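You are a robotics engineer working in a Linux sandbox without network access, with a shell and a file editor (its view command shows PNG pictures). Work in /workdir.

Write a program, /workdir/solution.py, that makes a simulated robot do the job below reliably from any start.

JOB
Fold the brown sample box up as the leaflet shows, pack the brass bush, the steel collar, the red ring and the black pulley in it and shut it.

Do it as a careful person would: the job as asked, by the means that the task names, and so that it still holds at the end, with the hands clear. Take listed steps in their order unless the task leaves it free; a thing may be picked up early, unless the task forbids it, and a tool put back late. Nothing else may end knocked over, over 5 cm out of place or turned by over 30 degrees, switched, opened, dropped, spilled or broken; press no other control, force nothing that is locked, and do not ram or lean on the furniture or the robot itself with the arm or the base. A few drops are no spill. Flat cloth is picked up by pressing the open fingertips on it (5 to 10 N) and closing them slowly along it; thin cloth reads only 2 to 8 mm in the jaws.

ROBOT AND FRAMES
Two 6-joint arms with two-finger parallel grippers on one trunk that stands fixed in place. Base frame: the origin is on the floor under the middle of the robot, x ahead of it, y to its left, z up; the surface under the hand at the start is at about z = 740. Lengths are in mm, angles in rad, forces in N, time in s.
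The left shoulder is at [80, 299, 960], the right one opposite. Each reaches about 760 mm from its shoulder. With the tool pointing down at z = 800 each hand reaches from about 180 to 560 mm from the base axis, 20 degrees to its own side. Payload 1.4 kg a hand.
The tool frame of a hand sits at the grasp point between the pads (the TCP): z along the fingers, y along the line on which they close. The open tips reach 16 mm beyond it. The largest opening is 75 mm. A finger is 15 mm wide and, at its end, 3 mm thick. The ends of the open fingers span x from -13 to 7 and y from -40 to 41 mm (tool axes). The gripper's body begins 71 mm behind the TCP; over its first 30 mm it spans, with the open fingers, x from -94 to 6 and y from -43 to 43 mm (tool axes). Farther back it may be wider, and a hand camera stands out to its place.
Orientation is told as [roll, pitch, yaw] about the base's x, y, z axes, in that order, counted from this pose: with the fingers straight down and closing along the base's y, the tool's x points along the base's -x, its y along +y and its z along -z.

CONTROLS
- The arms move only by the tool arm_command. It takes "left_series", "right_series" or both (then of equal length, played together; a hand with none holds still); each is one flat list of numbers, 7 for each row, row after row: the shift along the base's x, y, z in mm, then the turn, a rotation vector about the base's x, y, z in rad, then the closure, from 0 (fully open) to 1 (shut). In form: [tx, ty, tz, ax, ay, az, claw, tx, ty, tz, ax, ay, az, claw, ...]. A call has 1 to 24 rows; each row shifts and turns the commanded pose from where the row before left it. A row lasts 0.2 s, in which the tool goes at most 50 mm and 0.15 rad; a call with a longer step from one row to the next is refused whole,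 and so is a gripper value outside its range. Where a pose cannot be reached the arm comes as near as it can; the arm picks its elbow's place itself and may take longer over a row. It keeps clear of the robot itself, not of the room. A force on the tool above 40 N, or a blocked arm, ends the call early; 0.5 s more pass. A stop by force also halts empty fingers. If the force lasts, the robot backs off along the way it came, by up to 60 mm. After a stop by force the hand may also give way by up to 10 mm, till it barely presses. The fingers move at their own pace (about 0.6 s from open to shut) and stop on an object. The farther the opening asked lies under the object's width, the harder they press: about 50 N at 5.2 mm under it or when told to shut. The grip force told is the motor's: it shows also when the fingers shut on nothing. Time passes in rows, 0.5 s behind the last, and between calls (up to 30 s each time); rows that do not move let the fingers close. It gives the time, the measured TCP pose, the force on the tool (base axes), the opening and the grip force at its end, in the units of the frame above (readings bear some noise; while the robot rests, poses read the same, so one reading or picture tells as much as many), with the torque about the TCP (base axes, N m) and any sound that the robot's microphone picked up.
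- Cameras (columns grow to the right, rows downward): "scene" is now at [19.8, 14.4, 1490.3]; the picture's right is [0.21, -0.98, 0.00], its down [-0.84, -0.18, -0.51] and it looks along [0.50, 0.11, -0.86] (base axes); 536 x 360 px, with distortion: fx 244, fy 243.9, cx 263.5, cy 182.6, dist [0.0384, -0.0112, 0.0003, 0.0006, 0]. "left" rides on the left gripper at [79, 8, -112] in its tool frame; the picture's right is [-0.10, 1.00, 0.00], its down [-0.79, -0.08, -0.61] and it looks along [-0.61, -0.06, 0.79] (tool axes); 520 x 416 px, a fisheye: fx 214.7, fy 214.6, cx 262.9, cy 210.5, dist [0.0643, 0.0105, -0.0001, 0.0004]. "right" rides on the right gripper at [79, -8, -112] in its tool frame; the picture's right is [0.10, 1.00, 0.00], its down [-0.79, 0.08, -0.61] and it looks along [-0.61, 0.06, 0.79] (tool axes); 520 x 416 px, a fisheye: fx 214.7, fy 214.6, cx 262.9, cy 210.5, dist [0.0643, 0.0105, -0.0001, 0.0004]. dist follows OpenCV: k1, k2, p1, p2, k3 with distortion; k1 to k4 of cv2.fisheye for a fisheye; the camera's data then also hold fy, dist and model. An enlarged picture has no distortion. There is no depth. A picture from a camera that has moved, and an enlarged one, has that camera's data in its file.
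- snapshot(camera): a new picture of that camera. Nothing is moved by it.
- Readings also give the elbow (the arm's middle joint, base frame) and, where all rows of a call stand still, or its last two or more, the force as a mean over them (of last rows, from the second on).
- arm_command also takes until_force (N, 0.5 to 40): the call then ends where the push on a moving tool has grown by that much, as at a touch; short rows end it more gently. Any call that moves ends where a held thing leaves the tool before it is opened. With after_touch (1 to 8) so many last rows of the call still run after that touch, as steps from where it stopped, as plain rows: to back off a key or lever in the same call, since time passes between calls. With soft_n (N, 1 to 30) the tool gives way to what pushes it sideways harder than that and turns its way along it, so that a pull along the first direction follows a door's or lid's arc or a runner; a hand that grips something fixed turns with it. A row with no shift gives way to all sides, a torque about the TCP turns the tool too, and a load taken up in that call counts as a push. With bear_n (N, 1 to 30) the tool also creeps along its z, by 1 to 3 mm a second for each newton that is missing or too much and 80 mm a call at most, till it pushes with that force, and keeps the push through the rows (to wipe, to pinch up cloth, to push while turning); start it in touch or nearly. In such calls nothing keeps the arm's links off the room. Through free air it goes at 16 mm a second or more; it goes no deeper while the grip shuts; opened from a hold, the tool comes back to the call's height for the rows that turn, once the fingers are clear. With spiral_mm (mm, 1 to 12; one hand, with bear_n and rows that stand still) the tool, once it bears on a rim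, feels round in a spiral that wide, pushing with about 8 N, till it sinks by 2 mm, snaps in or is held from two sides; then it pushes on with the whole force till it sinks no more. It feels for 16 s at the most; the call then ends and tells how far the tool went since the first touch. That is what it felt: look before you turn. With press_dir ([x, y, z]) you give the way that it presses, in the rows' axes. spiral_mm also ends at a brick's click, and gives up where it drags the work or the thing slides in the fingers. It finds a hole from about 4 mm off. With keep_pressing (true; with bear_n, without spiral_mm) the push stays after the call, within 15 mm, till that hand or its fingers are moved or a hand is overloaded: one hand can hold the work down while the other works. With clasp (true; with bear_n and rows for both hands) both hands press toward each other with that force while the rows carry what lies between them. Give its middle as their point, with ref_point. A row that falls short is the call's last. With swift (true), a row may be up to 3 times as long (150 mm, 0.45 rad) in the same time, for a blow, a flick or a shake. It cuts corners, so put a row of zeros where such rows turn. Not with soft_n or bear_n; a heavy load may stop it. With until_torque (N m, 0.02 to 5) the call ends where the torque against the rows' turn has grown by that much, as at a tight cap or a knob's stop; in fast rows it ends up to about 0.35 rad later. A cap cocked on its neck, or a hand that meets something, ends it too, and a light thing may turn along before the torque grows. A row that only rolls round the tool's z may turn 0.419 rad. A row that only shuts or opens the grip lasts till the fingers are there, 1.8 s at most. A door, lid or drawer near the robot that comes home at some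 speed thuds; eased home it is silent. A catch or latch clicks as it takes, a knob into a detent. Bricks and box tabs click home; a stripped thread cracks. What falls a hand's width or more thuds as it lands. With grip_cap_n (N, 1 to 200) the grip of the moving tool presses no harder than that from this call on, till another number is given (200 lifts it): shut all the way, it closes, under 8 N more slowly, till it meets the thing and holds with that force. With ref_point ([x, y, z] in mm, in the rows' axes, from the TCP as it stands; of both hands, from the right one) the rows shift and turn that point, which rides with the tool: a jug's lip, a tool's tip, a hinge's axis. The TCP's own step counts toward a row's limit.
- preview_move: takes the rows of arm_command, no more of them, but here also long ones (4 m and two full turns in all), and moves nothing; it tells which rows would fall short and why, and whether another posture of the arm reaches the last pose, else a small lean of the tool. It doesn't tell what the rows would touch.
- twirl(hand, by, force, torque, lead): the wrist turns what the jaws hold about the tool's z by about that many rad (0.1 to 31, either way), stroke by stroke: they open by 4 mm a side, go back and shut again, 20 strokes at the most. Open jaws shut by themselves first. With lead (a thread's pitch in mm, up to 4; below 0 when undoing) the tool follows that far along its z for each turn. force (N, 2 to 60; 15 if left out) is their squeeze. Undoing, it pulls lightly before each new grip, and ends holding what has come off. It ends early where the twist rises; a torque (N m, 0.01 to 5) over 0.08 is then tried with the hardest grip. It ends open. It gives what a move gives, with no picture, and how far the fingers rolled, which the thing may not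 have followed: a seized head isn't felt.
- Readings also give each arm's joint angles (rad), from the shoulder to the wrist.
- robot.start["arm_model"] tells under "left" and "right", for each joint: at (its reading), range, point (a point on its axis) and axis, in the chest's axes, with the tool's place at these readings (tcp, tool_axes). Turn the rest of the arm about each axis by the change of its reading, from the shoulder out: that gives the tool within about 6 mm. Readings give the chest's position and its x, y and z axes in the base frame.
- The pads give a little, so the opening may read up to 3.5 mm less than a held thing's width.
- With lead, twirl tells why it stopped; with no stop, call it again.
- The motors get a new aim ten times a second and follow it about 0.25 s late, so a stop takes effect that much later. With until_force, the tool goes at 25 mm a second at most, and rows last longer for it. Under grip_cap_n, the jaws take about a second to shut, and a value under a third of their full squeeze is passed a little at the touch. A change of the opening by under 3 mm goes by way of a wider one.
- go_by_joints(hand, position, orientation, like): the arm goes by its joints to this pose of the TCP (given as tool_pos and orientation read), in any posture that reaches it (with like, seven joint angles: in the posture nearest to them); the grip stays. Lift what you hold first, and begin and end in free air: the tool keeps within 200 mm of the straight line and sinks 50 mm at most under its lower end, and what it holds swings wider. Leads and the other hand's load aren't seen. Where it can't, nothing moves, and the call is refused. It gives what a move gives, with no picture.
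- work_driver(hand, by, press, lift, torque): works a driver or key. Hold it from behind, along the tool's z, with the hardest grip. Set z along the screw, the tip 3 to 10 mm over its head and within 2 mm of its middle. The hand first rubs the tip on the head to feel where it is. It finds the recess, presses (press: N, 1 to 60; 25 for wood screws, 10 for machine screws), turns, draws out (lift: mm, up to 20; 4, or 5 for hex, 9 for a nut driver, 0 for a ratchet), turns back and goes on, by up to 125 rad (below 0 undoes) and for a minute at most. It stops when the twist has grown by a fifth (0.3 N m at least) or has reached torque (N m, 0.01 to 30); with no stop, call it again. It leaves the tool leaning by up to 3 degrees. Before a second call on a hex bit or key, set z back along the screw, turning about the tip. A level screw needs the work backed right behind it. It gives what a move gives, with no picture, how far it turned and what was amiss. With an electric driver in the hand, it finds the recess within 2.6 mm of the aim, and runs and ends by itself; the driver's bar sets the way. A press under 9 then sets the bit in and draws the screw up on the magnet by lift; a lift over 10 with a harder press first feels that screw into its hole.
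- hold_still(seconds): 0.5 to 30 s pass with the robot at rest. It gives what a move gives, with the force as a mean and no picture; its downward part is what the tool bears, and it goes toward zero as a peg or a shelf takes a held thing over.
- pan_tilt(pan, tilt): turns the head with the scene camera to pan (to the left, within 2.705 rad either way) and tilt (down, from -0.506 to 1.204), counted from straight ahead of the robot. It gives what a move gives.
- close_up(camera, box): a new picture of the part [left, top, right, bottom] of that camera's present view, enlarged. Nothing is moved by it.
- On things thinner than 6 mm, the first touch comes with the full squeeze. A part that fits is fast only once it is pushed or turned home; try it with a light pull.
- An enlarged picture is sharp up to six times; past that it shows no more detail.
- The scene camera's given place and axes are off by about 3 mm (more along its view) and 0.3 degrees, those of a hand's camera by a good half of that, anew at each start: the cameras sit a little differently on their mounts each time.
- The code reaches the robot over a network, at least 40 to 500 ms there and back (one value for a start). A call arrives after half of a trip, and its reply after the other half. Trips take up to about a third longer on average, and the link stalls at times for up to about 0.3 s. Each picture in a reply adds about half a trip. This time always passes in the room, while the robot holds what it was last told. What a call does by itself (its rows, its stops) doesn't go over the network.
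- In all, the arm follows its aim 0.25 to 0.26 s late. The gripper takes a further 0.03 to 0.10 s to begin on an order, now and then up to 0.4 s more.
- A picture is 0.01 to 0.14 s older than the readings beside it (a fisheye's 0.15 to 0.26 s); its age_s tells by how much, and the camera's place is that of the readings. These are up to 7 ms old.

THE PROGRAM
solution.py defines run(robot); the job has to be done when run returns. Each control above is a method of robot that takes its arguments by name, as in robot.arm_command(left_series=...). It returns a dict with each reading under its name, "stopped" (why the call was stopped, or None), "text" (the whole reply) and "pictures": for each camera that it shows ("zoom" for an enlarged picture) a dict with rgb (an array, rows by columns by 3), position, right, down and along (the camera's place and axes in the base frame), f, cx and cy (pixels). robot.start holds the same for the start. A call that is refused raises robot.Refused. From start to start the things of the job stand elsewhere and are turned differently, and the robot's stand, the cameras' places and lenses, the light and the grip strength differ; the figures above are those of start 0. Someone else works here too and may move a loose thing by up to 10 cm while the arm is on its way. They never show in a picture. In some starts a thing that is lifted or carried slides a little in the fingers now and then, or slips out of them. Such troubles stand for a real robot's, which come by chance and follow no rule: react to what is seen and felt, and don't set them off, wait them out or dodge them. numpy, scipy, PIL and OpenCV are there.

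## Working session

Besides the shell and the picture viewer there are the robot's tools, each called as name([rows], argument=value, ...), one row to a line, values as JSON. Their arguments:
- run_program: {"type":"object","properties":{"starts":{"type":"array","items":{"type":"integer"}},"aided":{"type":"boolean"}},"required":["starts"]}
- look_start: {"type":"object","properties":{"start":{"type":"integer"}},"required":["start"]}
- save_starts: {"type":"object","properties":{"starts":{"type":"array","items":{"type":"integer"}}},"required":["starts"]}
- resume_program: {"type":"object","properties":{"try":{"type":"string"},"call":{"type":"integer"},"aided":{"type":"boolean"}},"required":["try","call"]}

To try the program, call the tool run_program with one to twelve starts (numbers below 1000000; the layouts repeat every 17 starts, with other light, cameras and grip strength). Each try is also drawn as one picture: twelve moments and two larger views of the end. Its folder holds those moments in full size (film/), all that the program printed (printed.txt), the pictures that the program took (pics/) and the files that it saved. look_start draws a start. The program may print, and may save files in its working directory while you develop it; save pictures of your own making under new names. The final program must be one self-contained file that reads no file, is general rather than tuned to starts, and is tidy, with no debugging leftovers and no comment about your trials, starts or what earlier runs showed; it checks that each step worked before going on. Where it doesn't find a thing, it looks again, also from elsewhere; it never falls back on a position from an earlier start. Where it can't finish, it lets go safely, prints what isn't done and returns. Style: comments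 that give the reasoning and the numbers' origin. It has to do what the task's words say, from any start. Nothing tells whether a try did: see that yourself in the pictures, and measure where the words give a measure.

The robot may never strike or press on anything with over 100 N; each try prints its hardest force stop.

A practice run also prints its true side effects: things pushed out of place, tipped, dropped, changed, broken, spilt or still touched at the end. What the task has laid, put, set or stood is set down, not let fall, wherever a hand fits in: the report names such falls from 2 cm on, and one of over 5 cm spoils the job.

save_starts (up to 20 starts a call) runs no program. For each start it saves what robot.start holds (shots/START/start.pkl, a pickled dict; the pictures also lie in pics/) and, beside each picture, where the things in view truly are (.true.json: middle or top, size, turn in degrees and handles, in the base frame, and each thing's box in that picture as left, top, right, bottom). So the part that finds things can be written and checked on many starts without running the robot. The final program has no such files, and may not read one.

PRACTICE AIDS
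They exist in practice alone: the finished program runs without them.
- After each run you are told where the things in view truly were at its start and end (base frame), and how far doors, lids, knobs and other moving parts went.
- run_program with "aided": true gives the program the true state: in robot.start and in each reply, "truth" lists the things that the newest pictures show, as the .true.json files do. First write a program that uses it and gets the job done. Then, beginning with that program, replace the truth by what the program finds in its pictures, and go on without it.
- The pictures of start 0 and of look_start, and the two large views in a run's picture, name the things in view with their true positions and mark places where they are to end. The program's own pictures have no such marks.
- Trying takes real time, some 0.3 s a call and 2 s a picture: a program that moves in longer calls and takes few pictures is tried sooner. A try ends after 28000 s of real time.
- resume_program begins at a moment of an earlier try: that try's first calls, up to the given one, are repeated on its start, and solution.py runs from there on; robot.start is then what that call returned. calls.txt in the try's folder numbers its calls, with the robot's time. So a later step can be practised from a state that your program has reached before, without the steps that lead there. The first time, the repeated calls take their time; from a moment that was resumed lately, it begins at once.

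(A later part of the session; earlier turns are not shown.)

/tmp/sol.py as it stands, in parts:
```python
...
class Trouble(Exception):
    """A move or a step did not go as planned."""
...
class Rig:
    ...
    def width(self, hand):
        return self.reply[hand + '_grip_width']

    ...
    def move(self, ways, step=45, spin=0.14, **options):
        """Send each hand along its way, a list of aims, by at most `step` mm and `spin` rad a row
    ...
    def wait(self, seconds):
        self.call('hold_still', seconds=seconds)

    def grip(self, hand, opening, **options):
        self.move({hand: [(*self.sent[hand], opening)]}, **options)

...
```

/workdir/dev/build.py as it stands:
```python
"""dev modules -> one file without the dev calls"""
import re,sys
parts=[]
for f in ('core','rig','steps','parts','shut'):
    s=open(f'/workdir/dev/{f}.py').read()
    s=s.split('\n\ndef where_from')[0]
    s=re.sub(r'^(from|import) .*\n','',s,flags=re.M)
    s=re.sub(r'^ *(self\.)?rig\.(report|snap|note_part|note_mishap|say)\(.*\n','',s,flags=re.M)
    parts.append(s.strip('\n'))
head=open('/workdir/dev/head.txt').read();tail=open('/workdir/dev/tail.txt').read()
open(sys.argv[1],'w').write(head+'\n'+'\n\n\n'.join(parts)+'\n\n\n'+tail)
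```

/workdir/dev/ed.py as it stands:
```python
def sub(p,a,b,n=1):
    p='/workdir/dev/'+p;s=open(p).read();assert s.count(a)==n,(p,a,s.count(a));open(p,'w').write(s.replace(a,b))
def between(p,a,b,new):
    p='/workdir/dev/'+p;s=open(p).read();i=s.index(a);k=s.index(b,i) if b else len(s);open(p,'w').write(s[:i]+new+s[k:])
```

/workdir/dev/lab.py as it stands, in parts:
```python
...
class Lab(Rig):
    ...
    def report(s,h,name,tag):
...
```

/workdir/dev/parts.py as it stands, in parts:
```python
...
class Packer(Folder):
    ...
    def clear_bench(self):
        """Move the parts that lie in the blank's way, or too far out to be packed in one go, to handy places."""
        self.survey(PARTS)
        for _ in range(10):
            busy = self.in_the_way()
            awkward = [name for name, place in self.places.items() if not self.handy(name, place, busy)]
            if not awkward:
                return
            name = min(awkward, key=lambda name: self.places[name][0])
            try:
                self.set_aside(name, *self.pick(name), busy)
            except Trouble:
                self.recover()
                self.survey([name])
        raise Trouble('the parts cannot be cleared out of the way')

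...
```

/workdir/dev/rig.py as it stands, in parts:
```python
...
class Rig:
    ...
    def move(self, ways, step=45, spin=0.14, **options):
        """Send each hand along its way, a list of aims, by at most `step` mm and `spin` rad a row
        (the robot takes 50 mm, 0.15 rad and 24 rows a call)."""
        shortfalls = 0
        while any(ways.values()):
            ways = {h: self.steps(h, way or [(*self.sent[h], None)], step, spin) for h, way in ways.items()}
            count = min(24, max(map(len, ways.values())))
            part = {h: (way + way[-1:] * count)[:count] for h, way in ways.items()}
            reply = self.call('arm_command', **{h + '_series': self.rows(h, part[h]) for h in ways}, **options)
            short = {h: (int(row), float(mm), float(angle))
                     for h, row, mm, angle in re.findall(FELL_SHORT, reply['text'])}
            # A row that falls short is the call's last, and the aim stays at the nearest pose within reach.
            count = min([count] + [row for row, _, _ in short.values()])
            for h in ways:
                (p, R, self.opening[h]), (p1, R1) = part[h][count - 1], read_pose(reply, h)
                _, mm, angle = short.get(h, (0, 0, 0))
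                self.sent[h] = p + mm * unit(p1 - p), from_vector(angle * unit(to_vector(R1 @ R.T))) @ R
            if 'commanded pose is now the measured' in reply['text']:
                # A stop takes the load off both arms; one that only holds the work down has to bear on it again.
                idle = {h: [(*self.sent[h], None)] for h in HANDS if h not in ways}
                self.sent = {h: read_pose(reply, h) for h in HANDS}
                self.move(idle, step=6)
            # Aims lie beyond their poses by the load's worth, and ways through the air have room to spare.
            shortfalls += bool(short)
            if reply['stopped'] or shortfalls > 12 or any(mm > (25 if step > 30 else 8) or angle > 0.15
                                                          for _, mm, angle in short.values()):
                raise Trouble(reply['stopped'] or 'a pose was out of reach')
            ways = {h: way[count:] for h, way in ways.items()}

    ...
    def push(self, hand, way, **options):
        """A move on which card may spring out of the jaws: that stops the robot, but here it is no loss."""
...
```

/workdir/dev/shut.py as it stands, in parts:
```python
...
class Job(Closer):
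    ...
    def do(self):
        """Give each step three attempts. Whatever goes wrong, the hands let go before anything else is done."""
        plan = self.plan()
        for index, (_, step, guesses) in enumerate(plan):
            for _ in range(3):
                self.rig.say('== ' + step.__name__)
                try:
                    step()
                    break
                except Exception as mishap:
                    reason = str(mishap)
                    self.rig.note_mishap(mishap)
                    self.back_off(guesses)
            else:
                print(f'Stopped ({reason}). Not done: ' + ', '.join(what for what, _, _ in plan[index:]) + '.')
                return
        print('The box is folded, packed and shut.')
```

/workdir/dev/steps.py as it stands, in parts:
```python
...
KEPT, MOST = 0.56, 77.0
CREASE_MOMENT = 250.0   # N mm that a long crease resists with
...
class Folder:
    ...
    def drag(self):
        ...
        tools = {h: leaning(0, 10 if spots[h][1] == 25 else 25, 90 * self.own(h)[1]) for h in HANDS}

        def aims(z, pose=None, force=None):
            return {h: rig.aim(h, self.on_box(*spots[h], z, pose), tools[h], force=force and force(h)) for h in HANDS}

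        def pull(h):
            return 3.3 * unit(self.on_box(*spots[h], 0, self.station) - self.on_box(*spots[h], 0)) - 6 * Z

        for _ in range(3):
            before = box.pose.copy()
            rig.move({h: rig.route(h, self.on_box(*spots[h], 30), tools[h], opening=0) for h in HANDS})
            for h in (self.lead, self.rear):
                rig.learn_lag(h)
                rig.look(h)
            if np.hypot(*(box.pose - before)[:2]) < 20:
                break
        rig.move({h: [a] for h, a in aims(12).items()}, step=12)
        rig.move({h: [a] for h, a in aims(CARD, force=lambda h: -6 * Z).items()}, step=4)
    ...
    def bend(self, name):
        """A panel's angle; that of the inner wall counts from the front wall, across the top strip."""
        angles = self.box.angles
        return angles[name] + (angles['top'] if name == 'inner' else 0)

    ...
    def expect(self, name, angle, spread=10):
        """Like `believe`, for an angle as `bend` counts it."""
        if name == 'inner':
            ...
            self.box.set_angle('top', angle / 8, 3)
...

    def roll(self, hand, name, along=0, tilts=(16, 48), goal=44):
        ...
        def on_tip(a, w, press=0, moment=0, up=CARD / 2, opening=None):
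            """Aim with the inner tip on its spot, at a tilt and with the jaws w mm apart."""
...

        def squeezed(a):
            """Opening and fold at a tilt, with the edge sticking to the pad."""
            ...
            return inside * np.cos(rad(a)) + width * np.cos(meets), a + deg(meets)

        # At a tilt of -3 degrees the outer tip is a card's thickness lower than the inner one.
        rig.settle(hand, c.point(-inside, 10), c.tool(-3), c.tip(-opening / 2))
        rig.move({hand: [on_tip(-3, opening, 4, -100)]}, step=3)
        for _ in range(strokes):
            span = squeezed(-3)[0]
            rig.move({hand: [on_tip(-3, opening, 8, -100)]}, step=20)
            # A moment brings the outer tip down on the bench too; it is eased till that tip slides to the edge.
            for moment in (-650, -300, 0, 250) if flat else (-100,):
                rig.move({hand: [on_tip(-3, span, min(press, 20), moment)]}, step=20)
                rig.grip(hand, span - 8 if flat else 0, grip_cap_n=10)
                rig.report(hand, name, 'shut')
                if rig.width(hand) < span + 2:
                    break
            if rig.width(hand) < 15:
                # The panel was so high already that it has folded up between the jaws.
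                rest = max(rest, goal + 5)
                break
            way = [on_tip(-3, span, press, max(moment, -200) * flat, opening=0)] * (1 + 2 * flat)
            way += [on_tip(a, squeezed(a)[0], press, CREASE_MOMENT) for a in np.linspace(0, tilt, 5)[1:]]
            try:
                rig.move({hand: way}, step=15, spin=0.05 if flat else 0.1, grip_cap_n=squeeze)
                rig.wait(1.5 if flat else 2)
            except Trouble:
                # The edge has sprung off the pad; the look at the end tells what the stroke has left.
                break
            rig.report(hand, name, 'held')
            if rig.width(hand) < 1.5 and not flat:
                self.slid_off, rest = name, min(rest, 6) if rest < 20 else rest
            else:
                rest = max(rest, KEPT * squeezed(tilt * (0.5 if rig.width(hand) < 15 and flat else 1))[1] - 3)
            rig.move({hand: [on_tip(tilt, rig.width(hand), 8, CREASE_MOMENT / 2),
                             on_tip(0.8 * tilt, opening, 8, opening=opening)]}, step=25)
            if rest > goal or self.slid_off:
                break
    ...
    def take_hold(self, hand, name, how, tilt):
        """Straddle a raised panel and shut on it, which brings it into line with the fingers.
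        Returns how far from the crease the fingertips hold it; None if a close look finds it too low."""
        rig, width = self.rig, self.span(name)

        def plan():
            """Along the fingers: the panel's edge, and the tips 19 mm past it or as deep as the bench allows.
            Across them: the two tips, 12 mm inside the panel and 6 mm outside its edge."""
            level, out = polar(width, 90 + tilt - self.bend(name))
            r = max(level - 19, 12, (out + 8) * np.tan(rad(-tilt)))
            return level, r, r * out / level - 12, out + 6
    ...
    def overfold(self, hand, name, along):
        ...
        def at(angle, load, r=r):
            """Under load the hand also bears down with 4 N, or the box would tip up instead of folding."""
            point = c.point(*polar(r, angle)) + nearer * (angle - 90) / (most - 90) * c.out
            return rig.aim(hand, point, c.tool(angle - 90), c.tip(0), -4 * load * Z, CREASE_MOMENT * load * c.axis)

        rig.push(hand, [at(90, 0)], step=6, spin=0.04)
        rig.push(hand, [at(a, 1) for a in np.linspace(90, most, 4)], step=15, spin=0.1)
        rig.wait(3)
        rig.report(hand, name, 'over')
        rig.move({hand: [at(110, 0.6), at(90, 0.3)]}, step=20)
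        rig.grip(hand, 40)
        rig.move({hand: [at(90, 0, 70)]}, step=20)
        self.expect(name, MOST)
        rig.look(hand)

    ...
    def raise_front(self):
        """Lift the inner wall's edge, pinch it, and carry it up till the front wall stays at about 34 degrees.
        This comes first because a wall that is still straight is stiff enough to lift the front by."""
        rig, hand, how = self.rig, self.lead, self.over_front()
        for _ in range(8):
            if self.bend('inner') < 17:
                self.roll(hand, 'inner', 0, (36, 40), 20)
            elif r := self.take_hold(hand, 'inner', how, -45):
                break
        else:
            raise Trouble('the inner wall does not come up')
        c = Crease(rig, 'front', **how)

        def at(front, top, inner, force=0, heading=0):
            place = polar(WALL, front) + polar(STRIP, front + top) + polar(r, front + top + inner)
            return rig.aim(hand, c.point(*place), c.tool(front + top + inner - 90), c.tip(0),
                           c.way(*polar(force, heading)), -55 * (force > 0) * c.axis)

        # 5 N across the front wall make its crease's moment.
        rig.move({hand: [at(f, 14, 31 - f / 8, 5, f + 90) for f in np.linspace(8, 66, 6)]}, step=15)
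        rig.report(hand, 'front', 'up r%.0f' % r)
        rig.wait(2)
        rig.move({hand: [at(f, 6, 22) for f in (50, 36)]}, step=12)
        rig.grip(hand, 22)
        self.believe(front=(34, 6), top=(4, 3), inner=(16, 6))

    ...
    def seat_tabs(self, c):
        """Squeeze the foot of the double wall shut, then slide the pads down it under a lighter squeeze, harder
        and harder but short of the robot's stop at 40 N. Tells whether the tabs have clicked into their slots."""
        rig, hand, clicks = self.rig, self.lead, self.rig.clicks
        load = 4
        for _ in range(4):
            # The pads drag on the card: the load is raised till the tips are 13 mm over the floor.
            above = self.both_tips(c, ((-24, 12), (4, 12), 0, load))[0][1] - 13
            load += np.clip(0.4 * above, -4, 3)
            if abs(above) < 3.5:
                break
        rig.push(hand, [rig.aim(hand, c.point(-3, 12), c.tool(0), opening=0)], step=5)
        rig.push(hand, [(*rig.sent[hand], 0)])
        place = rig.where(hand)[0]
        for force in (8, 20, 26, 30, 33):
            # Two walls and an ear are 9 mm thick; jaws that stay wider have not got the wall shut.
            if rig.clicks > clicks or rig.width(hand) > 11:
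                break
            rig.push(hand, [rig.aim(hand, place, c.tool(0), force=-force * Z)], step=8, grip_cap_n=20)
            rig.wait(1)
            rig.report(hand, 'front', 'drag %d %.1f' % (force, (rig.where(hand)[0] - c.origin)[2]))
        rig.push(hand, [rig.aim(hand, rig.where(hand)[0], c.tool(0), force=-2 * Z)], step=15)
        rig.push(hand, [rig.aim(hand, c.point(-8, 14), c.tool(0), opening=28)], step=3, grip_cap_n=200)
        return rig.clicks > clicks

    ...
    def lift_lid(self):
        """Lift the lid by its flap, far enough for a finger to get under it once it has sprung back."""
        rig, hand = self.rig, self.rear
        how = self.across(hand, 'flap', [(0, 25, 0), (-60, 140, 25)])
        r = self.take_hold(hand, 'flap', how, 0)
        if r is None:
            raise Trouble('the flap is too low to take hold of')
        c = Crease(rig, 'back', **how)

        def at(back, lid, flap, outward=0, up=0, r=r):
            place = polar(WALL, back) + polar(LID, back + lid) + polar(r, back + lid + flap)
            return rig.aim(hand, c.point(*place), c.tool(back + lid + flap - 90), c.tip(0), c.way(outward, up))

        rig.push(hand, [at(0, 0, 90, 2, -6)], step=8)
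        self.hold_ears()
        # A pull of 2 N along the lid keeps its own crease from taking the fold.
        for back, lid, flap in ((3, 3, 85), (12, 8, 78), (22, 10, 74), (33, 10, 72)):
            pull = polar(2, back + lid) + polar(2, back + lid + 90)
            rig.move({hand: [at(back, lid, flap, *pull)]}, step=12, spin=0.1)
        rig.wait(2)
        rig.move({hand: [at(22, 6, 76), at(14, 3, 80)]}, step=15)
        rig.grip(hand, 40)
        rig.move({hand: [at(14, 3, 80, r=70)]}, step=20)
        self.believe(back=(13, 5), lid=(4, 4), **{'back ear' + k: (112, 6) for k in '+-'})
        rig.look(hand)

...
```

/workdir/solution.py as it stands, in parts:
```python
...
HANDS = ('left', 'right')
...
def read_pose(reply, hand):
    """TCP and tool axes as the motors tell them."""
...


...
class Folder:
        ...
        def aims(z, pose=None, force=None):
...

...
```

```bash
cd /workdir/dev; cat > /tmp/e.py <<'E'
from ed import *
between('steps.py',"            # A moment brings the outer tip down on the bench too;","            rig.report(hand, name, 'held')",'''            try:
                # A moment brings the outer tip down on the bench too; it is eased till that tip slides to the edge.
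                for moment in (-650, -300, 0, 250) if flat else (-100,):
                    rig.move({hand: [on_tip(-3, span, min(press, 20), moment)]}, step=20)
                    rig.grip(hand, span - 8 if flat else 0, grip_cap_n=10)
                    rig.report(hand, name, 'shut')
                    if rig.width(hand) < span + 2:
                        break
                way = [on_tip(-3, span, press, max(moment, -200) * flat, opening=0)] * (1 + 2 * flat)
                way += [on_tip(a, squeezed(a)[0], press, CREASE_MOMENT) for a in np.linspace(0, tilt, 5)[1:]]
                rig.move({hand: way}, step=15, spin=0.05 if flat else 0.1, grip_cap_n=squeeze)
                rig.wait(1.5 if flat else 2)
            except Trouble:
                # The edge has sprung off the pad or jolted it; the look at the end tells what the stroke has left.
                break
''')
sub('steps.py','''        rig.report(hand, name, 'over')
''','''        rig.report(hand, name, 'over')
        # A panel that has slipped out on the way is left about as low as it was.
        rest = MOST if rig.width(hand) > 1 else 36
''')
sub('steps.py',"self.expect(name, MOST)","self.expect(name, rest)")
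sub('steps.py',"Returns how far from the crease the fingertips hold it; None if a close look finds it too low.","Returns how far from the crease the fingertips hold it; None if it is too low for that or slips out.")
sub('steps.py',"raise Trouble('the flap is too low to take hold of')","raise Trouble('the flap is not between the fingers')")
sub('shut.py','''        for _ in range(8):
            if self.bend(name) > MOST - 5:''','''        for _ in range(10):
            if self.bend(name) > MOST - 5:''')
sub('shut.py','''Give each step three attempts.''','''Give each step four attempts.''')
sub('shut.py','''            for _ in range(3):
                self.rig.say('== ''','''            for _ in range(4):
                self.rig.say('== ''')
E
PYTHONPATH=.:$PYTHONPATH python3 /tmp/e.py; sed -n 262,300p steps.py; cat parts.py
```

```text
        # At a tilt of -3 degrees the outer tip is a card's thickness lower than the inner one.
        rig.settle(hand, c.point(-inside, 10), c.tool(-3), c.tip(-opening / 2))
        rig.move({hand: [on_tip(-3, opening, 4, -100)]}, step=3)
        for _ in range(strokes):
            span = squeezed(-3)[0]
            rig.move({hand: [on_tip(-3, opening, 8, -100)]}, step=20)
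            try:
                # A moment brings the outer tip down on the bench too; it is eased till that tip slides to the edge.
                for moment in (-650, -300, 0, 250) if flat else (-100,):
                    rig.move({hand: [on_tip(-3, span, min(press, 20), moment)]}, step=20)
                    rig.grip(hand, span - 8 if flat else 0, grip_cap_n=10)
                    rig.report(hand, name, 'shut')
                    if rig.width(hand) < span + 2:
                        break
                way = [on_tip(-3, span, press, max(moment, -200) * flat, opening=0)] * (1 + 2 * flat)
                way += [on_tip(a, squeezed(a)[0], press, CREASE_MOMENT) for a in np.linspace(0, tilt, 5)[1:]]
                rig.move({hand: way}, step=15, spin=0.05 if flat else 0.1, grip_cap_n=squeeze)
                rig.wait(1.5 if flat else 2)
            except Trouble:
                # The edge has sprung off the pad or jolted it; the look at the end tells what the stroke has left.
                break
            rig.report(hand, name, 'held')
            if rig.width(hand) < 1.5 and not flat:
                self.slid_off, rest = name, min(rest, 6) if rest < 20 else rest
            else:
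                rest = max(rest, KEPT * squeezed(tilt * (0.5 if rig.width(hand) < 15 and flat else 1))[1] - 3)
            rig.move({hand: [on_tip(tilt, rig.width(hand), 8, CREASE_MOMENT / 2),
                             on_tip(0.8 * tilt, opening, 8, opening=opening)]}, step=25)
            if rest > goal or self.slid_off:
                break
        rig.grip(hand, opening)
        rig.move({hand: [on_tip(0.3 * tilt, opening, up=12), on_tip(0, opening, up=60)]}, step=25)
        self.expect(name, rest, 4 if self.slid_off else 10)
        rig.look(hand)

    def take_hold(self, hand, name, how, tilt):
        """Straddle a raised panel and shut on it, which brings it into line with the fingers.
        Returns how far from the crease the fingertips hold it; None if it is too low for that or slips out."""
        rig, width = self.rig, self.span(name)
from steps import *

# ---------------------------------------------------------------- packing

UPRIGHT = 10   # degrees that the hand leans toward its camera when it sets a part into the box
LOW = 38       # mm over the bench at which a carried part clears the others, and would not fall far
SURE = 0.78    # a part in plain view has a likeness of 0.9 or more; the room's own shapes come up to 0.75
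CAMERA = np.array([84, 0, -112.])   # middle of a hand's camera in the tool frame, from the job sheet


class Packer(Folder):
    """Finds the parts, clears them out of the blank's way, and packs them into the open box."""

    def __init__(self, rig):
        super().__init__(rig)
        # Where each part was last seen, and places at which a closer look has not found what was thought there.
        self.places, self.phantoms = {}, []

    def packed(self, name):
        return name in self.places and self.places[name][2] > TABLE + 1

    def others(self, name):
        return [place for other, place in self.places.items() if other != name]

    @staticmethod
    def hand_for(place):
        return 'left' if place[1] > 0 else 'right'

    # ------------------------------------------------------------ finding them

    def sighting(self, view, name, centre, reach, ruled_out=()):
        """Where a picture shows a part, on the bench or, where `centre` lies on it, on the box's floor;
        and by how much it is surer of that than it has to be."""
        rig, taken = self.rig, [*self.others(name), *ruled_out]
        for hand in HANDS:
            # A hand camera is a black lump of the pulley's size: what lies behind it does not count.
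            ray = rig.where(hand, CAMERA + [4, 0, -8])[0] - view.eye
            if hand != view.camera and ray[2] < 0:
                taken += [(view.eye + ray * (z - view.eye[2]) / ray[2]) * [1, 1, 0] + TABLE * Z
                          for z in (TABLE - 10, TABLE + 30)]
        place, likely = find_part(view, name, centre, reach, taken)
        rig.say('%s %s %.2f' % (name, view.camera, likely))
        return place, likely - SURE

    def spot_part(self, view, name, centre, reach):
        """Tells whether a picture shows a part near a place, and notes where."""
        place, surplus = self.sighting(view, name, centre, reach)
        if surplus > 0:
            self.places[name] = place
        self.rig.note_part(name, place if surplus > 0 else None, view.camera)
        return surplus > 0

    def survey(self, names):
        """Find these parts anew, and those whose place is not known. For hidden ones, look from other places."""
        rig, best = self.rig, {name: 0 for name in PARTS if name in names or name not in self.places}
        hints = []
        for name in best:
            self.places.pop(name, None)
        for x, y, lean in ((340, 300, 40), (290, 320, 0), (340, 180, 40), (340, 400, 30)):
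            self.draw_back(x, y, lean)
            for camera in ('scene', *HANDS):
                view = rig.picture(camera)
                self.box.follow(view)
                # The head searches the bench as far as the arms reach, a hand its own half of that.
                centre = (self.edge + 230) * X + (0 if camera == 'scene' else 290 * self.own(camera)) + TABLE * Z
                for name in [name for name in best if best[name] < 0.15]:
                    place, surplus = self.sighting(view, name, centre, (240, 620 if camera == 'scene' else 340),
                                                   [place for other, place in self.phantoms if other == name])
                    # Two cameras that half recognise a part at one place are as good as one that is sure.
                    if surplus > -0.2:
                        if any(eye != camera and other == name and np.linalg.norm(there - place) < 25
                               for eye, other, there in hints):
                            surplus = max(surplus, 0.01)
                        hints.append((camera, name, place))
                    if surplus > best[name]:
                        self.places[name], best[name] = place, surplus
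                        rig.note_part(name, place, camera)
                if all(surplus > 0.15 for surplus in best.values()):
                    break
            if lean == 0 and self.box.angles['front'] > 80:
                view = self.peer_in()
                for name in best:
                    if name not in self.places:
                        self.spot_part(view, name, self.on_box(0, 0, CARD), (70, 55))
            if len(self.places) == len(PARTS):
                return
        self.phantoms = []
        raise Trouble('not found: ' + ', '.join(name for name in PARTS if name not in self.places))

    def peer_in(self):
        """A picture from straight over the open box."""
        rig, hand, side = self.rig, self.lead, self.own(self.lead)
        R = leaning(-90 * side[1], 15, 90 * side[1])
        rig.travel(hand, self.on_box(0, 0, 75) - 45 * side, R, opening=75, clear=130)
        view = rig.picture(hand)
        self.box.follow(view)
        return view

    # ------------------------------------------------------------ room and reach

    def crowding(self, name, place, R):
        """By how many mm the open gripper, as a row of balls, would run into the card, the other parts, the
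        robot's trunk (x = 180), the wall beside the bench or the leaflet that leans at the back of it.
        Card that would hide the part from the hand's camera counts as 30 mm."""
        y, frames = PARTS[name][0] + 12, self.box.frames()
        balls = np.array([(0, y, 8, 8), (0, -y, 8, 8), (-12, y + 9, -25, 20), (-12, -y - 9, -25, 20),
                          (-20, 28, -68, 30), (-20, -28, -68, 30), (-70, 0, -75, 32), (*CAMERA, 26)])
        at, size = place + (balls[:, :3] - TIP) @ R.T, balls[:, 3]
        card = np.concatenate([PANELS[n].face @ A.T + t for n, (A, t) in frames.items()])
        raised = np.array([place + 1000 * Z, *card[card[:, 2] > TABLE + 10]])
        gaps = [cKDTree(raised).query(at)[0] - 5, at[:, 0] - 180, at[:, 1] - self.ends[0] + 30,
                np.where(at[:, 2] > TABLE + 45, self.edge + 335 + 0.3 * (at[:, 2] - TABLE) - at[:, 0], 99)]
        gaps += [np.linalg.norm(at - other - 4 * Z, axis=1) - 25 for other in self.others(name)]
        hidden = card_depth(frames, at[-1] + 50 * Z, place + 10 * Z + y * ROUND[::5]).min() < 0
        return (size - np.array(gaps)).clip(0).max(1).sum() + 30 * hidden

    def approach(self, name, place, leans=(UPRIGHT, 20, 30, 40, 48, 52, -15, -30)):
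        """The lean and the tool's axes for a part at a place: as upright, and as straight out from the arm's
        foot, as reach and room allow. Also tells what it lacks in room."""
        hand = self.hand_for(place)
        out = place - self.rig.chains[hand].point[0]
        heading, options = deg(np.arctan2(out[1], out[0])), []
        for lean in leans:
            for swing in (0, 30, -30, 60, -60, 90, -90):
                R = leaning(heading + swing, lean, heading + swing + 180)
                crowding = self.crowding(name, place, R)
                cost = crowding + abs(lean - UPRIGHT) / 2 + abs(swing) / 30 + 30 * (lean > 40)
                options.append((cost, lean, R, crowding))
        for _, lean, R, crowding in sorted(options, key=lambda option: option[0]):
            # A closer look may put the part farther out; beyond a lean of 52 degrees the camera meets the bench.
            far = place + unit(out * [1, 1, 0]) * min(18, 3 * (52 - lean))
            if self.rig.reaches(hand, [(place, R), (far, R), (far + 60 * Z, R)]) and not (
                    place[0] < 370 and self.rig.meets_body(hand, place - 6 * X, R, TIP)):
                return lean, R, crowding
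        return None, None, np.inf

    def in_the_way(self):
        """Points that the blank passes on its way to the station, and where the hands work at its two ends."""
        blank = np.concatenate([np.r_[p.rim, p.face[::4]] for p in PANELS.values()])
        poses = [self.box.pose + k * self.gap(self.station) for k in np.linspace(0, 1, 9)]
        ends = [self.on_box(u, v, 0, self.station) for u in (-45, 0, 45) for v in (-215, 350)]
        return np.concatenate([blank @ turn(Z, pose[2]).T + [*pose[:2], TABLE] for pose in poses] + [ends])

    def by_lid(self, name, pose):
        """Whether the half-raised lid of a box at that pose leaves the hand no room over a part: it ends 245 mm
        from the floor's middle, and the gripper needs another 65."""
        u, v, _ = (self.places[name] - self.on_box(0, 0, 0, pose)) @ turn(Z, pose[2])
        return self.box.angles['back'] > 10 and abs(u) < 150 and 80 < v < 310

    def handy(self, name, place, busy):
        """Whether a part can wait at this place till it is packed: beyond the raised lid, in easy reach, and
        with a good finger's width between its rim and the `busy` points."""
        lean, _, crowding = self.approach(name, place) if abs(place[1]) > 315 else (None, None, 0)
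        return lean == UPRIGHT and crowding < 6 and np.linalg.norm(busy - place, axis=1).min() > 58

    def waiting_place(self, name, hand, lean, busy):
        """The handy place on a hand's side of the bench that is nearest to the box, and the tool's axes for it."""
        side = self.own(hand)
        grid = [x * X + y * side + TABLE * Z for x in np.arange(self.edge + 60, 500, 20) for y in range(345, 540, 15)]
        for place in sorted(grid, key=lambda place: np.linalg.norm(place[:2] - [380, 350 * side[1]])):
            if (self.ends[0] + 60 < place[1] < self.ends[1] - 60 and np.linalg.norm(busy - place, axis=1).min() > 70
                    and all(np.linalg.norm(other - place) > 85 for other in self.others(name))
                    and self.handy(name, place, busy)):
                _, R, crowding = self.approach(name, place, [lean])
                if crowding < 10:
                    return place, R
        raise Trouble(f'there is no room to set the {name} aside')

    def clearance(self, hand):
        """How high a hand carries its fingertips: over the parts, the walls, or the raised lid."""
        return 55 if self.box.angles['front'] < 80 else 85 if hand == self.lead else 175

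    # ------------------------------------------------------------ handling them

    @staticmethod
    def lowest(lean):
        """The corner of the fingertips that meets the bench first when the hand leans."""
        return TIP + lean / 12 * X

    def pick(self, name):
        """Take a part from the bench, following it if it is moved meanwhile; returns the hand and its lean."""
        rig, (radius, _, ledge, width) = self.rig, PARTS[name]
        for _ in range(5):
            place = self.places[name]
            hand, (lean, R, _) = self.hand_for(place), self.approach(name, place)
            if self.packed(name) or lean is None or self.by_lid(name, self.box.pose):
                raise Trouble(f'the {name} is out of reach')
            at = self.lowest(lean)
            rig.travel(hand, place + 50 * Z, R, at, min(75, 2 * radius + 24), self.clearance(hand))
            view = rig.picture(hand)
            if not self.spot_part(view, name, place, (130, 130)):
                self.phantoms.append((name, place))
                raise Trouble(f'the {name} is not where it was')
            # The flatter the camera looks, the more a wrong height of the hand puts the part off along its view.
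            off = self.places[name] - place
            if np.linalg.norm(off) < 15 + 0.7 * max(0, lean - UPRIGHT):
                break
        else:
            raise Trouble(f'the {name} keeps moving')
        # So the open fingers first touch the bench astride the part, and the picture is read again with that height.
        place = place + (off if rig.reaches(hand, [(place + off, R)], 0.02) else off @ R[:, 1] * R[:, 1])
        rig.settle(hand, place + 32 * Z, R, at, tries=1)
        rig.move({hand: [rig.aim(hand, place + 11 * Z, R, at)]}, step=8)
        rig.move({hand: [rig.aim(hand, place, R, at, -3.5 * Z)]}, step=4)
        rig.report(hand, name, 'ground %.1f' % (rig.where(hand, at)[0][2] - TABLE))
        if rig.where(hand, at)[0][2] > TABLE + 13:
            raise Trouble(f'a finger has come down on the {name}')
        rig.touched(hand, at)
        self.box.correct(view)
        self.spot_part(view, name, self.places[name], (45, 45))
        # Leaning fingers have to reach past its middle, or they would squeeze it out. They close in over the
        # flange, if it has one, and then take it as deep as they can.
        place = self.places[name] + 7 * R[:, 2] * [1, 1, 0]
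        rig.settle(hand, place + 11 * Z, R, at, within=2.5)
        rig.grip(hand, width + 6)
        rig.move({hand: [rig.aim(hand, place + ledge * Z, R, at, -1.5 * Z)]}, step=4)
        rig.grip(hand, 0)
        rig.report(hand, name, 'gripped')
        # The pads give, so the opening reads up to 3.5 mm less than the part's width.
        if not width - 4 < rig.width(hand) < width + 2:
            raise Trouble(f'the {name} is not between the fingers')
        return hand, lean

    def put(self, hand, name, place, R, lean):
        """Lower the held part till it stands under a push of 4 N, let go of it and see where it is."""
        rig, at, tips = self.rig, self.lowest(lean), place + PARTS[name][2] * Z
        if rig.width(hand) < 15:
            raise Trouble(f'the {name} has slipped out')
        rig.settle(hand, tips + 28 * Z, R, at, tries=1)
        rig.move({hand: [rig.aim(hand, tips + 11 * Z, R, at)]}, step=8)
        rig.move({hand: [rig.aim(hand, tips, R, at, -4 * Z)]}, step=4)
        rig.report(hand, name, 'set %.1f' % (rig.where(hand, at)[0] - tips)[2])
        rig.push(hand, [rig.aim(hand, tips, R, at, -1 * Z),
                        rig.aim(hand, tips + 2 * Z, R, at, opening=rig.width(hand) + 12)], step=8)
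        rig.move({hand: [rig.aim(hand, tips + up * Z, R, at) for up in (25, 70)]}, step=15)
        self.places[name] = place
        rig.wait(0.5)
        if not self.spot_part(rig.picture(hand), name, place, (30, 30)):
            raise Trouble(f'the {name} is not where it was put')

    def set_aside(self, name, hand, lean, busy):
        """Carry the held part to a waiting place and stand it there."""
        place, R = self.waiting_place(name, hand, lean, busy)
        self.rig.travel(hand, place + 36 * Z, R, clear=LOW if self.box.angles['front'] < 80 else 85)
        self.put(hand, name, place, R, lean)

    def recover(self):
        """After a mishap with a part: set down whatever is held, open the hands and draw them up."""
        rig = self.rig
        for hand in HANDS:
            point, R = rig.where(hand)
            if rig.opening[hand] < 5 and rig.width(hand) > 15:
                # The touch that ends this move is reported as a stop.
                with suppress(Trouble):
                    down = rig.aim(hand, point * [1, 1, 0] + TABLE * Z, R, force=-2 * Z)
                    rig.move({hand: [down]}, step=5, until_force=12)
                rig.grip(hand, min(75, rig.width(hand) + 12))
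            point = rig.where(hand)[0]
            if point[2] < TABLE + 60 and rig.width(hand) > 15:
                rig.push(hand, [rig.aim(hand, point - 60 * R[:, 2], R)], step=15)

    def clear_bench(self):
        """Move the parts that lie in the blank's way, or too far out to be packed in one go, to handy places."""
        self.survey(PARTS)
        for _ in range(10):
            busy = self.in_the_way()
            awkward = [name for name, place in self.places.items() if not self.handy(name, place, busy)]
            if not awkward:
                return
            name = min(awkward, key=lambda name: self.places[name][0])
            try:
                self.set_aside(name, *self.pick(name), busy)
            except Trouble:
                self.recover()
                self.survey([name])
        raise Trouble('the parts cannot be cleared out of the way')

    def berth(self, name, hand):
        """A free place on the box's floor: one of four in a square, in the hand's own row if it can be, that
        leave the fingers room between the parts and the walls. Else whatever room is left."""
        row = -31 if hand == self.lead else 31
        spots = [(u, v) for v in (row, -row) for u in (33, -33)]
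        spots += [(u, v) for u in range(-44, 45, 11) for v in (-40, 0, 40)]
        return next((u, v) for room in (58, 50, 0) for u, v in spots
                    if all(np.linalg.norm(other - self.on_box(u, v, CARD)) > room for other in self.others(name)))

    def stow(self, name, hand):
        """Carry the held part over the front wall or the lid, stand it in the box and take the hand away."""
        rig, (u, v) = self.rig, self.berth(name, hand)

        def tool():
            """Closing along the box's length, with the camera toward the hand's own side."""
            yaw = (deg(self.box.pose[2]) + 90) % 180 - 90 - 90 * self.own(hand)[1]
            return leaning(yaw, UPRIGHT, yaw + 180)

        if hand == self.rear:
            rig.travel(hand, self.on_box(u, 170, 175), tool(), clear=175)
        elif (rig.where(hand)[0] - self.on_box(0, -200, 0)) @ self.own(hand) > 0:
            rig.travel(hand, self.on_box(u, -165, LOW), tool(), clear=LOW)
        rig.travel(hand, self.on_box(u, v, 85), tool(), clear=85)
        rig.look(hand)
        rig.settle(hand, self.on_box(u, v, 65), tool(), tries=1)
        self.put(hand, name, self.on_box(u, v, CARD), tool(), UPRIGHT)
        if hand == self.rear:
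            rig.move({hand: [rig.aim(hand, self.on_box(0, 170, 175), rig.where(hand)[1])]})
        else:
            self.park(hand)

    def shift_box(self, aside):
        """Slide the open box, with the parts in it, to the middle or 150 mm aside, away from what its lid covers."""
        rig, hand, goal = self.rig, self.lead, self.middle + 150 * aside * self.own(self.lead)
        if np.hypot(*self.gap(goal)[:2]) < 45:
            return
        inside = {name: (place - self.on_box(0, 0, 0)) @ turn(Z, self.box.pose[2])
                  for name, place in self.places.items() if self.packed(name)}
        self.park(self.rear)
        self.hold_front(goal, 'scene')
        point, R = rig.where(hand)
        rig.push(hand, [rig.aim(hand, point, R)], step=8)
        rig.grip(hand, 30)
        rig.move({hand: [rig.aim(hand, point + 55 * Z, R)]}, step=20)
        self.park(hand)
        rig.look('scene')
        self.places.update({name: self.on_box(*place) for name, place in inside.items()})

    def pack(self):
        """Pack the parts one by one, those on the lead hand's side first. A part that has to be taken with a
        leaning hand, or from beside the lid, is first set down where it can be taken upright."""
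        for _ in range(16):
            if len(self.places) < len(PARTS):
                try:
                    self.survey([])
                except Trouble:
                    self.shift_box(aside=True)
                    self.survey([])
            loose = [name for name in PARTS if not self.packed(name)]
            if not loose:
                return self.shift_box(aside=False)
            name = min(loose, key=lambda name: (self.hand_for(self.places[name]) == self.rear, self.places[name][0]))
            hemmed_in = self.by_lid(name, self.middle)
            self.shift_box(aside=hemmed_in)
            try:
                hand, lean = self.pick(name)
                if lean == UPRIGHT and not hemmed_in:
                    self.stow(name, hand)
                else:
                    self.set_aside(name, hand, lean, self.on_box(0, 0, 0)[None])
            except Trouble:
                self.recover()
                del self.places[name]
        raise Trouble('not packed: ' + ', '.join(loose))
```

```bash
cd /workdir/dev; cat > /tmp/e.py <<'E'
from ed import *
sub('rig.py','''                idle = {h: [(*self.sent[h], None)] for h in HANDS if h not in ways}
                self.sent = {h: read_pose(reply, h) for h in HANDS}
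                self.move(idle, step=6)
''','''                aims, self.sent = self.sent, {h: read_pose(reply, h) for h in HANDS}
                for h in HANDS:
                    if h not in ways and np.linalg.norm(aims[h][0] - self.sent[h][0]) > 3:
                        self.push(h, [(*aims[h], None)], step=6)
''')
E
PYTHONPATH=.:$PYTHONPATH python3 /tmp/e.py; cd ..; python3 dev/build.py solution.py; python3 dev/lint.py solution.py; awk 'length>120' solution.py; wc -l solution.py; cp solution.py dev/solution_095.py
```

```text
never used run
undefined set()
unused globals set()
2118 solution.py
```

run_program(starts=[221,222,223,224,225,226,227,228,229,230,231,232])

```text
start 221: the program ran to its end; ended at 1152 s after 671 calls; force stops 0; side effects: none; picture: runs/095_start221/film.png
truly, at the start (base frame, mm): brown sample box middle [463.0, 143.0, 741.0], turned 170.0 degrees; brass bush middle [308.0, 501.0, 750.0], turned 49.0 degrees; brown sample box inside top [463.0, 141.0, 743.0], turned 170.0 degrees; steel collar middle [524.0, -161.0, 748.0], turned 71.0 degrees; red ring middle [423.0, -233.0, 749.0], turned 56.0 degrees; black pulley middle [324.0, 431.0, 749.0], turned 2.0 degrees; brown sample box right front ear middle [367.0, 264.0, 741.0], turned to -0.0 degrees (shut 90.0, open 0.0); brown sample box right lid wing middle [325.0, -35.0, 741.0], turned to 0.0 degrees (shut 90.0, open 0.0); brown sample box right side middle [349.0, 163.0, 741.0], turned to 0.0 degrees (shut 90.0, open 0.0); brown sample box right back ear middle [332.0, 64.0, 741.0], turned to 0.0 degrees (shut 90.0, open 0.0); brown sample box wall top middle [485.0, 269.0, 741.0], turned to -0.0 degrees (shut 90.0, open 0.0); brown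 sample box front wall middle [481.0, 242.0, 741.0], turned to -0.0 degrees (shut 90.0, open 0.0); brown sample box inner wall middle [490.0, 296.0, 741.0], turned to 0.0 degrees (shut 90.0, open 0.0); brown sample box lid middle [429.0, -50.0, 741.0], turned to 0.0 degrees (shut 90.0, open 0.0); brown sample box lid flap middle [413.0, -140.0, 741.0], turned to 0.0 degrees (shut 90.0, open 0.0); brown sample box back wall middle [446.0, 44.0, 741.0], turned to -0.0 degrees (shut 90.0, open 0.0)
truly, at the end (base frame, mm): brown sample box wall top middle [408.0, 79.0, 790.0], turned to 78.9 degrees (shut 90.0, open 0.0); brown sample box front wall middle [408.0, 82.0, 766.0], turned to 89.5 degrees (shut 90.0, open 0.0); brown sample box inner wall middle [408.0, 75.0, 767.0], turned to 100.1 degrees (shut 90.0, open 0.0); brown sample box back wall middle [399.0, -71.0, 766.0], turned to 90.5 degrees (shut 90.0, open 0.0); brown sample box right side middle [312.0, 10.0, 766.0], turned to 89.5 degrees (shut 90.0, open 0.0); brown sample box right lid wing middle [316.0, 8.0, 768.0], turned to 87.8 degrees (shut 90.0, open 0.0); brown sample box lid middle [403.0, 1.0, 786.0], turned to 92.2 degrees (shut 90.0, open 0.0); brown sample box left side middle [495.0, 0.0, 766.0], turned to 89.5 degrees (shut 90.0, open 0.0)
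truly, parts that move: brown sample box right front ear turns from 90 (shut) to 0 (open) degrees: -0 at the start, -3.7 to 137.2 on the way, 89.6 at the end; brown sample box right lid wing turns from 90 (shut) to 0 (open) degrees: 0 at the start, 0 to 139.3 on the way, 87.8 at the end; brown sample box right side turns from 90 (shut) to 0 (open) degrees: 0 at the start, 0 to 137.2 on the way, 89.5 at the end; brown sample box right back ear turns from 90 (shut) to 0 (open) degrees: 0 at the start, -3.8 to 135.6 on the way, 90 at the end; brown sample box wall top turns from 90 (shut) to 0 (open) degrees: -0 at the start, -0.2 to 97.2 on the way, 78.9 at the end; brown sample box front wall turns from 90 (shut) to 0 (open) degrees: -0 at the start, -0.5 to 91.9 on the way, 89.5 at the end; brown sample box inner wall turns from 90 (shut) to 0 (open) degrees: 0 at the start, 0 to 109.7 on the way, 100.1 at the end; brown sample box lid turns from 90 (shut) to 0 (open) degrees: 0 at the start, -1.7 to 92.2 on the way, 92.2 at the end
The box is folded, packed and shut.

start 222: the program ran to its end; ended at 1093 s after 633 calls; force stops 0; side effects: none; picture: runs/095_start222/film.png
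truly, at the start (base frame, mm): brown sample box middle [422.0, 85.0, 741.0], turned 154.0 degrees; brass bush middle [466.0, 335.0, 750.0], turned 19.0 degrees; brown sample box inside top [421.0, 84.0, 743.0], turned 154.0 degrees; steel collar middle [650.0, -270.0, 748.0], turned -135.0 degrees; red ring middle [504.0, -323.0, 749.0], turned 139.0 degrees; black pulley middle [615.0, 423.0, 749.0], turned 102.0 degrees; brown sample box lid middle [337.0, -92.0, 741.0], turned to -0.0 degrees (shut 90.0, open 0.0); brown sample box right front ear middle [362.0, 228.0, 741.0], turned to -0.0 degrees (shut 90.0, open 0.0); brown sample box lid flap middle [298.0, -174.0, 741.0], turned to 0.0 degrees (shut 90.0, open 0.0); brown sample box right side middle [318.0, 135.0, 741.0], turned to 0.0 degrees (shut 90.0, open 0.0); brown sample box right lid wing middle [241.0, -49.0, 741.0], turned to 0.0 degrees (shut 90.0, open 0.0); brown sample box back wall middle [378.0, -6.0, 741.0], turned to -0.0 degrees (shut 90.0, open 0.0); brown sample box left lid wing middle [431.0, -140.0, 741.0], turned to 0.0 degrees (shut 90.0, open 0.0); brown sample box front wall middle [466.0, 176.0, 741.0], turned to -0.0 degrees (shut 90.0, open 0.0); brown sample box wall top middle [477.0, 201.0, 741.0], turned to -0.0 degrees (shut 90.0, open 0.0); brown sample box right back ear middle [275.0, 45.0, 741.0], turned to 0.0 degrees (shut 90.0, open 0.0)
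truly, at the end (base frame, mm): brown sample box inside top [393.0, 7.0, 743.0], turned 180.0 degrees; brown sample box wall top middle [393.0, 82.0, 790.0], turned to 79.2 degrees (shut 90.0, open 0.0); brown sample box front wall middle [393.0, 85.0, 766.0], turned to 89.5 degrees (shut 90.0, open 0.0); brown sample box inner wall middle [393.0, 78.0, 767.0], turned to 99.8 degrees (shut 90.0, open 0.0); brown sample box back wall middle [392.0, -68.0, 766.0], turned to 90.4 degrees (shut 90.0, open 0.0); brown sample box right side middle [301.0, 9.0, 766.0], turned to 89.5 degrees (shut 90.0, open 0.0); brown sample box right lid wing middle [305.0, 6.0, 768.0], turned to 87.8 degrees (shut 90.0, open 0.0); brown sample box lid middle [393.0, 4.0, 786.0], turned to 92.3 degrees (shut 90.0, open 0.0); brown sample box left side middle [484.0, 8.0, 766.0], turned to 89.5 degrees (shut 90.0, open 0.0)
truly, parts that move: brown sample box lid turns from 90 (shut) to 0 (open) degrees: -0 at the start, -1.9 to 92.3 on the way, 92.3 at the end; brown sample box right front ear turns from 90 (shut) to 0 (open) degrees: -0 at the start, -4.6 to 137.1 on the way, 89.6 at the end; brown sample box lid flap turns from 90 (shut) to 0 (open) degrees: 0 at the start, 0 to 138.4 on the way, 88 at the end; brown sample box right side turns from 90 (shut) to 0 (open) degrees: 0 at the start, 0 to 137.8 on the way, 89.5 at the end; brown sample box right lid wing turns from 90 (shut) to 0 (open) degrees: 0 at the start, 0 to 137.2 on the way, 87.8 at the end; brown sample box back wall turns from 90 (shut) to 0 (open) degrees: -0 at the start, -1.8 to 90.5 on the way, 90.4 at the end; brown sample box left lid wing turns from 90 (shut) to 0 (open) degrees: 0 at the start, 0 to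 139 on the way, 87.8 at the end; brown sample box front wall turns from 90 (shut) to 0 (open) degrees: -0 at the start, -0.4 to 90.9 on the way, 89.5 at the end
The box is folded, packed and shut.

start 223: the program ran to its end; ended at 1310 s after 732 calls; force stops 0; side effects: none; picture: runs/095_start223/film.png
truly, at the start (base frame, mm): brown sample box middle [332.0, 170.0, 741.0], turned 169.0 degrees; brass bush middle [294.0, 462.0, 750.0], turned -58.0 degrees; brown sample box inside top [332.0, 168.0, 743.0], turned 169.0 degrees; steel collar middle [545.0, -202.0, 748.0], turned 109.0 degrees; red ring middle [296.0, -292.0, 749.0], turned 160.0 degrees; black pulley middle [521.0, 478.0, 749.0], turned -53.0 degrees; brown sample box front wall middle [352.0, 269.0, 741.0], turned to -0.0 degrees (shut 90.0, open 0.0); brown sample box wall top middle [358.0, 296.0, 741.0], turned to -0.0 degrees (shut 90.0, open 0.0); brown sample box inner wall middle [363.0, 322.0, 741.0], turned to 0.0 degrees (shut 90.0, open 0.0); brown sample box right front ear middle [239.0, 294.0, 741.0], turned to -0.0 degrees (shut 90.0, open 0.0); brown sample box left front ear middle [466.0, 248.0, 741.0], turned to -0.0 degrees (shut 90.0, open 0.0); brown sample box right side middle [219.0, 193.0, 741.0], turned to 0.0 degrees (shut 90.0, open 0.0); brown sample box left side middle [446.0, 147.0, 741.0], turned to 0.0 degrees (shut 90.0, open 0.0); brown sample box back wall middle [312.0, 71.0, 741.0], turned to -0.0 degrees (shut 90.0, open 0.0); brown sample box right back ear middle [199.0, 95.0, 741.0], turned to 0.0 degrees (shut 90.0, open 0.0); brown sample box left back ear middle [425.0, 49.0, 741.0], turned to 0.0 degrees (shut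 90.0, open 0.0)
truly, at the end (base frame, mm): brown sample box wall top middle [409.0, 80.0, 790.0], turned to 78.2 degrees (shut 90.0, open 0.0); brown sample box back wall middle [394.0, -69.0, 766.0], turned to 90.5 degrees (shut 90.0, open 0.0); brown sample box front wall middle [409.0, 83.0, 766.0], turned to 89.5 degrees (shut 90.0, open 0.0); brown sample box inner wall middle [409.0, 76.0, 767.0], turned to 100.7 degrees (shut 90.0, open 0.0); brown sample box right side middle [310.0, 16.0, 766.0], turned to 89.5 degrees (shut 90.0, open 0.0); brown sample box right lid wing middle [314.0, 13.0, 768.0], turned to 87.8 degrees (shut 90.0, open 0.0); brown sample box lid middle [401.0, 2.0, 786.0], turned to 92.1 degrees (shut 90.0, open 0.0); box leaflet middle [648.0, 168.0, 873.0], turned -90.0 degrees; brown sample box left side middle [493.0, -3.0, 766.0], turned to 89.5 degrees (shut 90.0, open 0.0); stores carton middle [733.0, -312.0, 787.0], turned -87.0 degrees
truly, parts that move: brown sample box front wall turns from 90 (shut) to 0 (open) degrees: -0 at the start, -0.6 to 91.7 on the way, 89.5 at the end; brown sample box wall top turns from 90 (shut) to 0 (open) degrees: -0 at the start, -0.1 to 97.2 on the way, 78.2 at the end; brown sample box inner wall turns from 90 (shut) to 0 (open) degrees: 0 at the start, 0 to 108.8 on the way, 100.7 at the end; brown sample box right front ear turns from 90 (shut) to 0 (open) degrees: -0 at the start, -4.7 to 137.4 on the way, 89.6 at the end; brown sample box left front ear turns from 90 (shut) to 0 (open) degrees: -0 at the start, -5.3 to 137.7 on the way, 89.6 at the end; brown sample box right side turns from 90 (shut) to 0 (open) degrees: 0 at the start, 0 to 137.9 on the way, 89.5 at the end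; brown sample box left side turns from 90 (shut) to 0 (open) degrees: 0 at the start, 0 to 138.3 on the way, 89.5 at the end; brown sample box back wall turns from 90 (shut) to 0 (open) degrees: -0 at the start, -1.7 to 90.6 on the way, 90.5 at the end
The box is folded, packed and shut.

start 224: the program ran to its end; ended at 1097 s after 661 calls; force stops 0; side effects: none; picture: runs/095_start224/film.png
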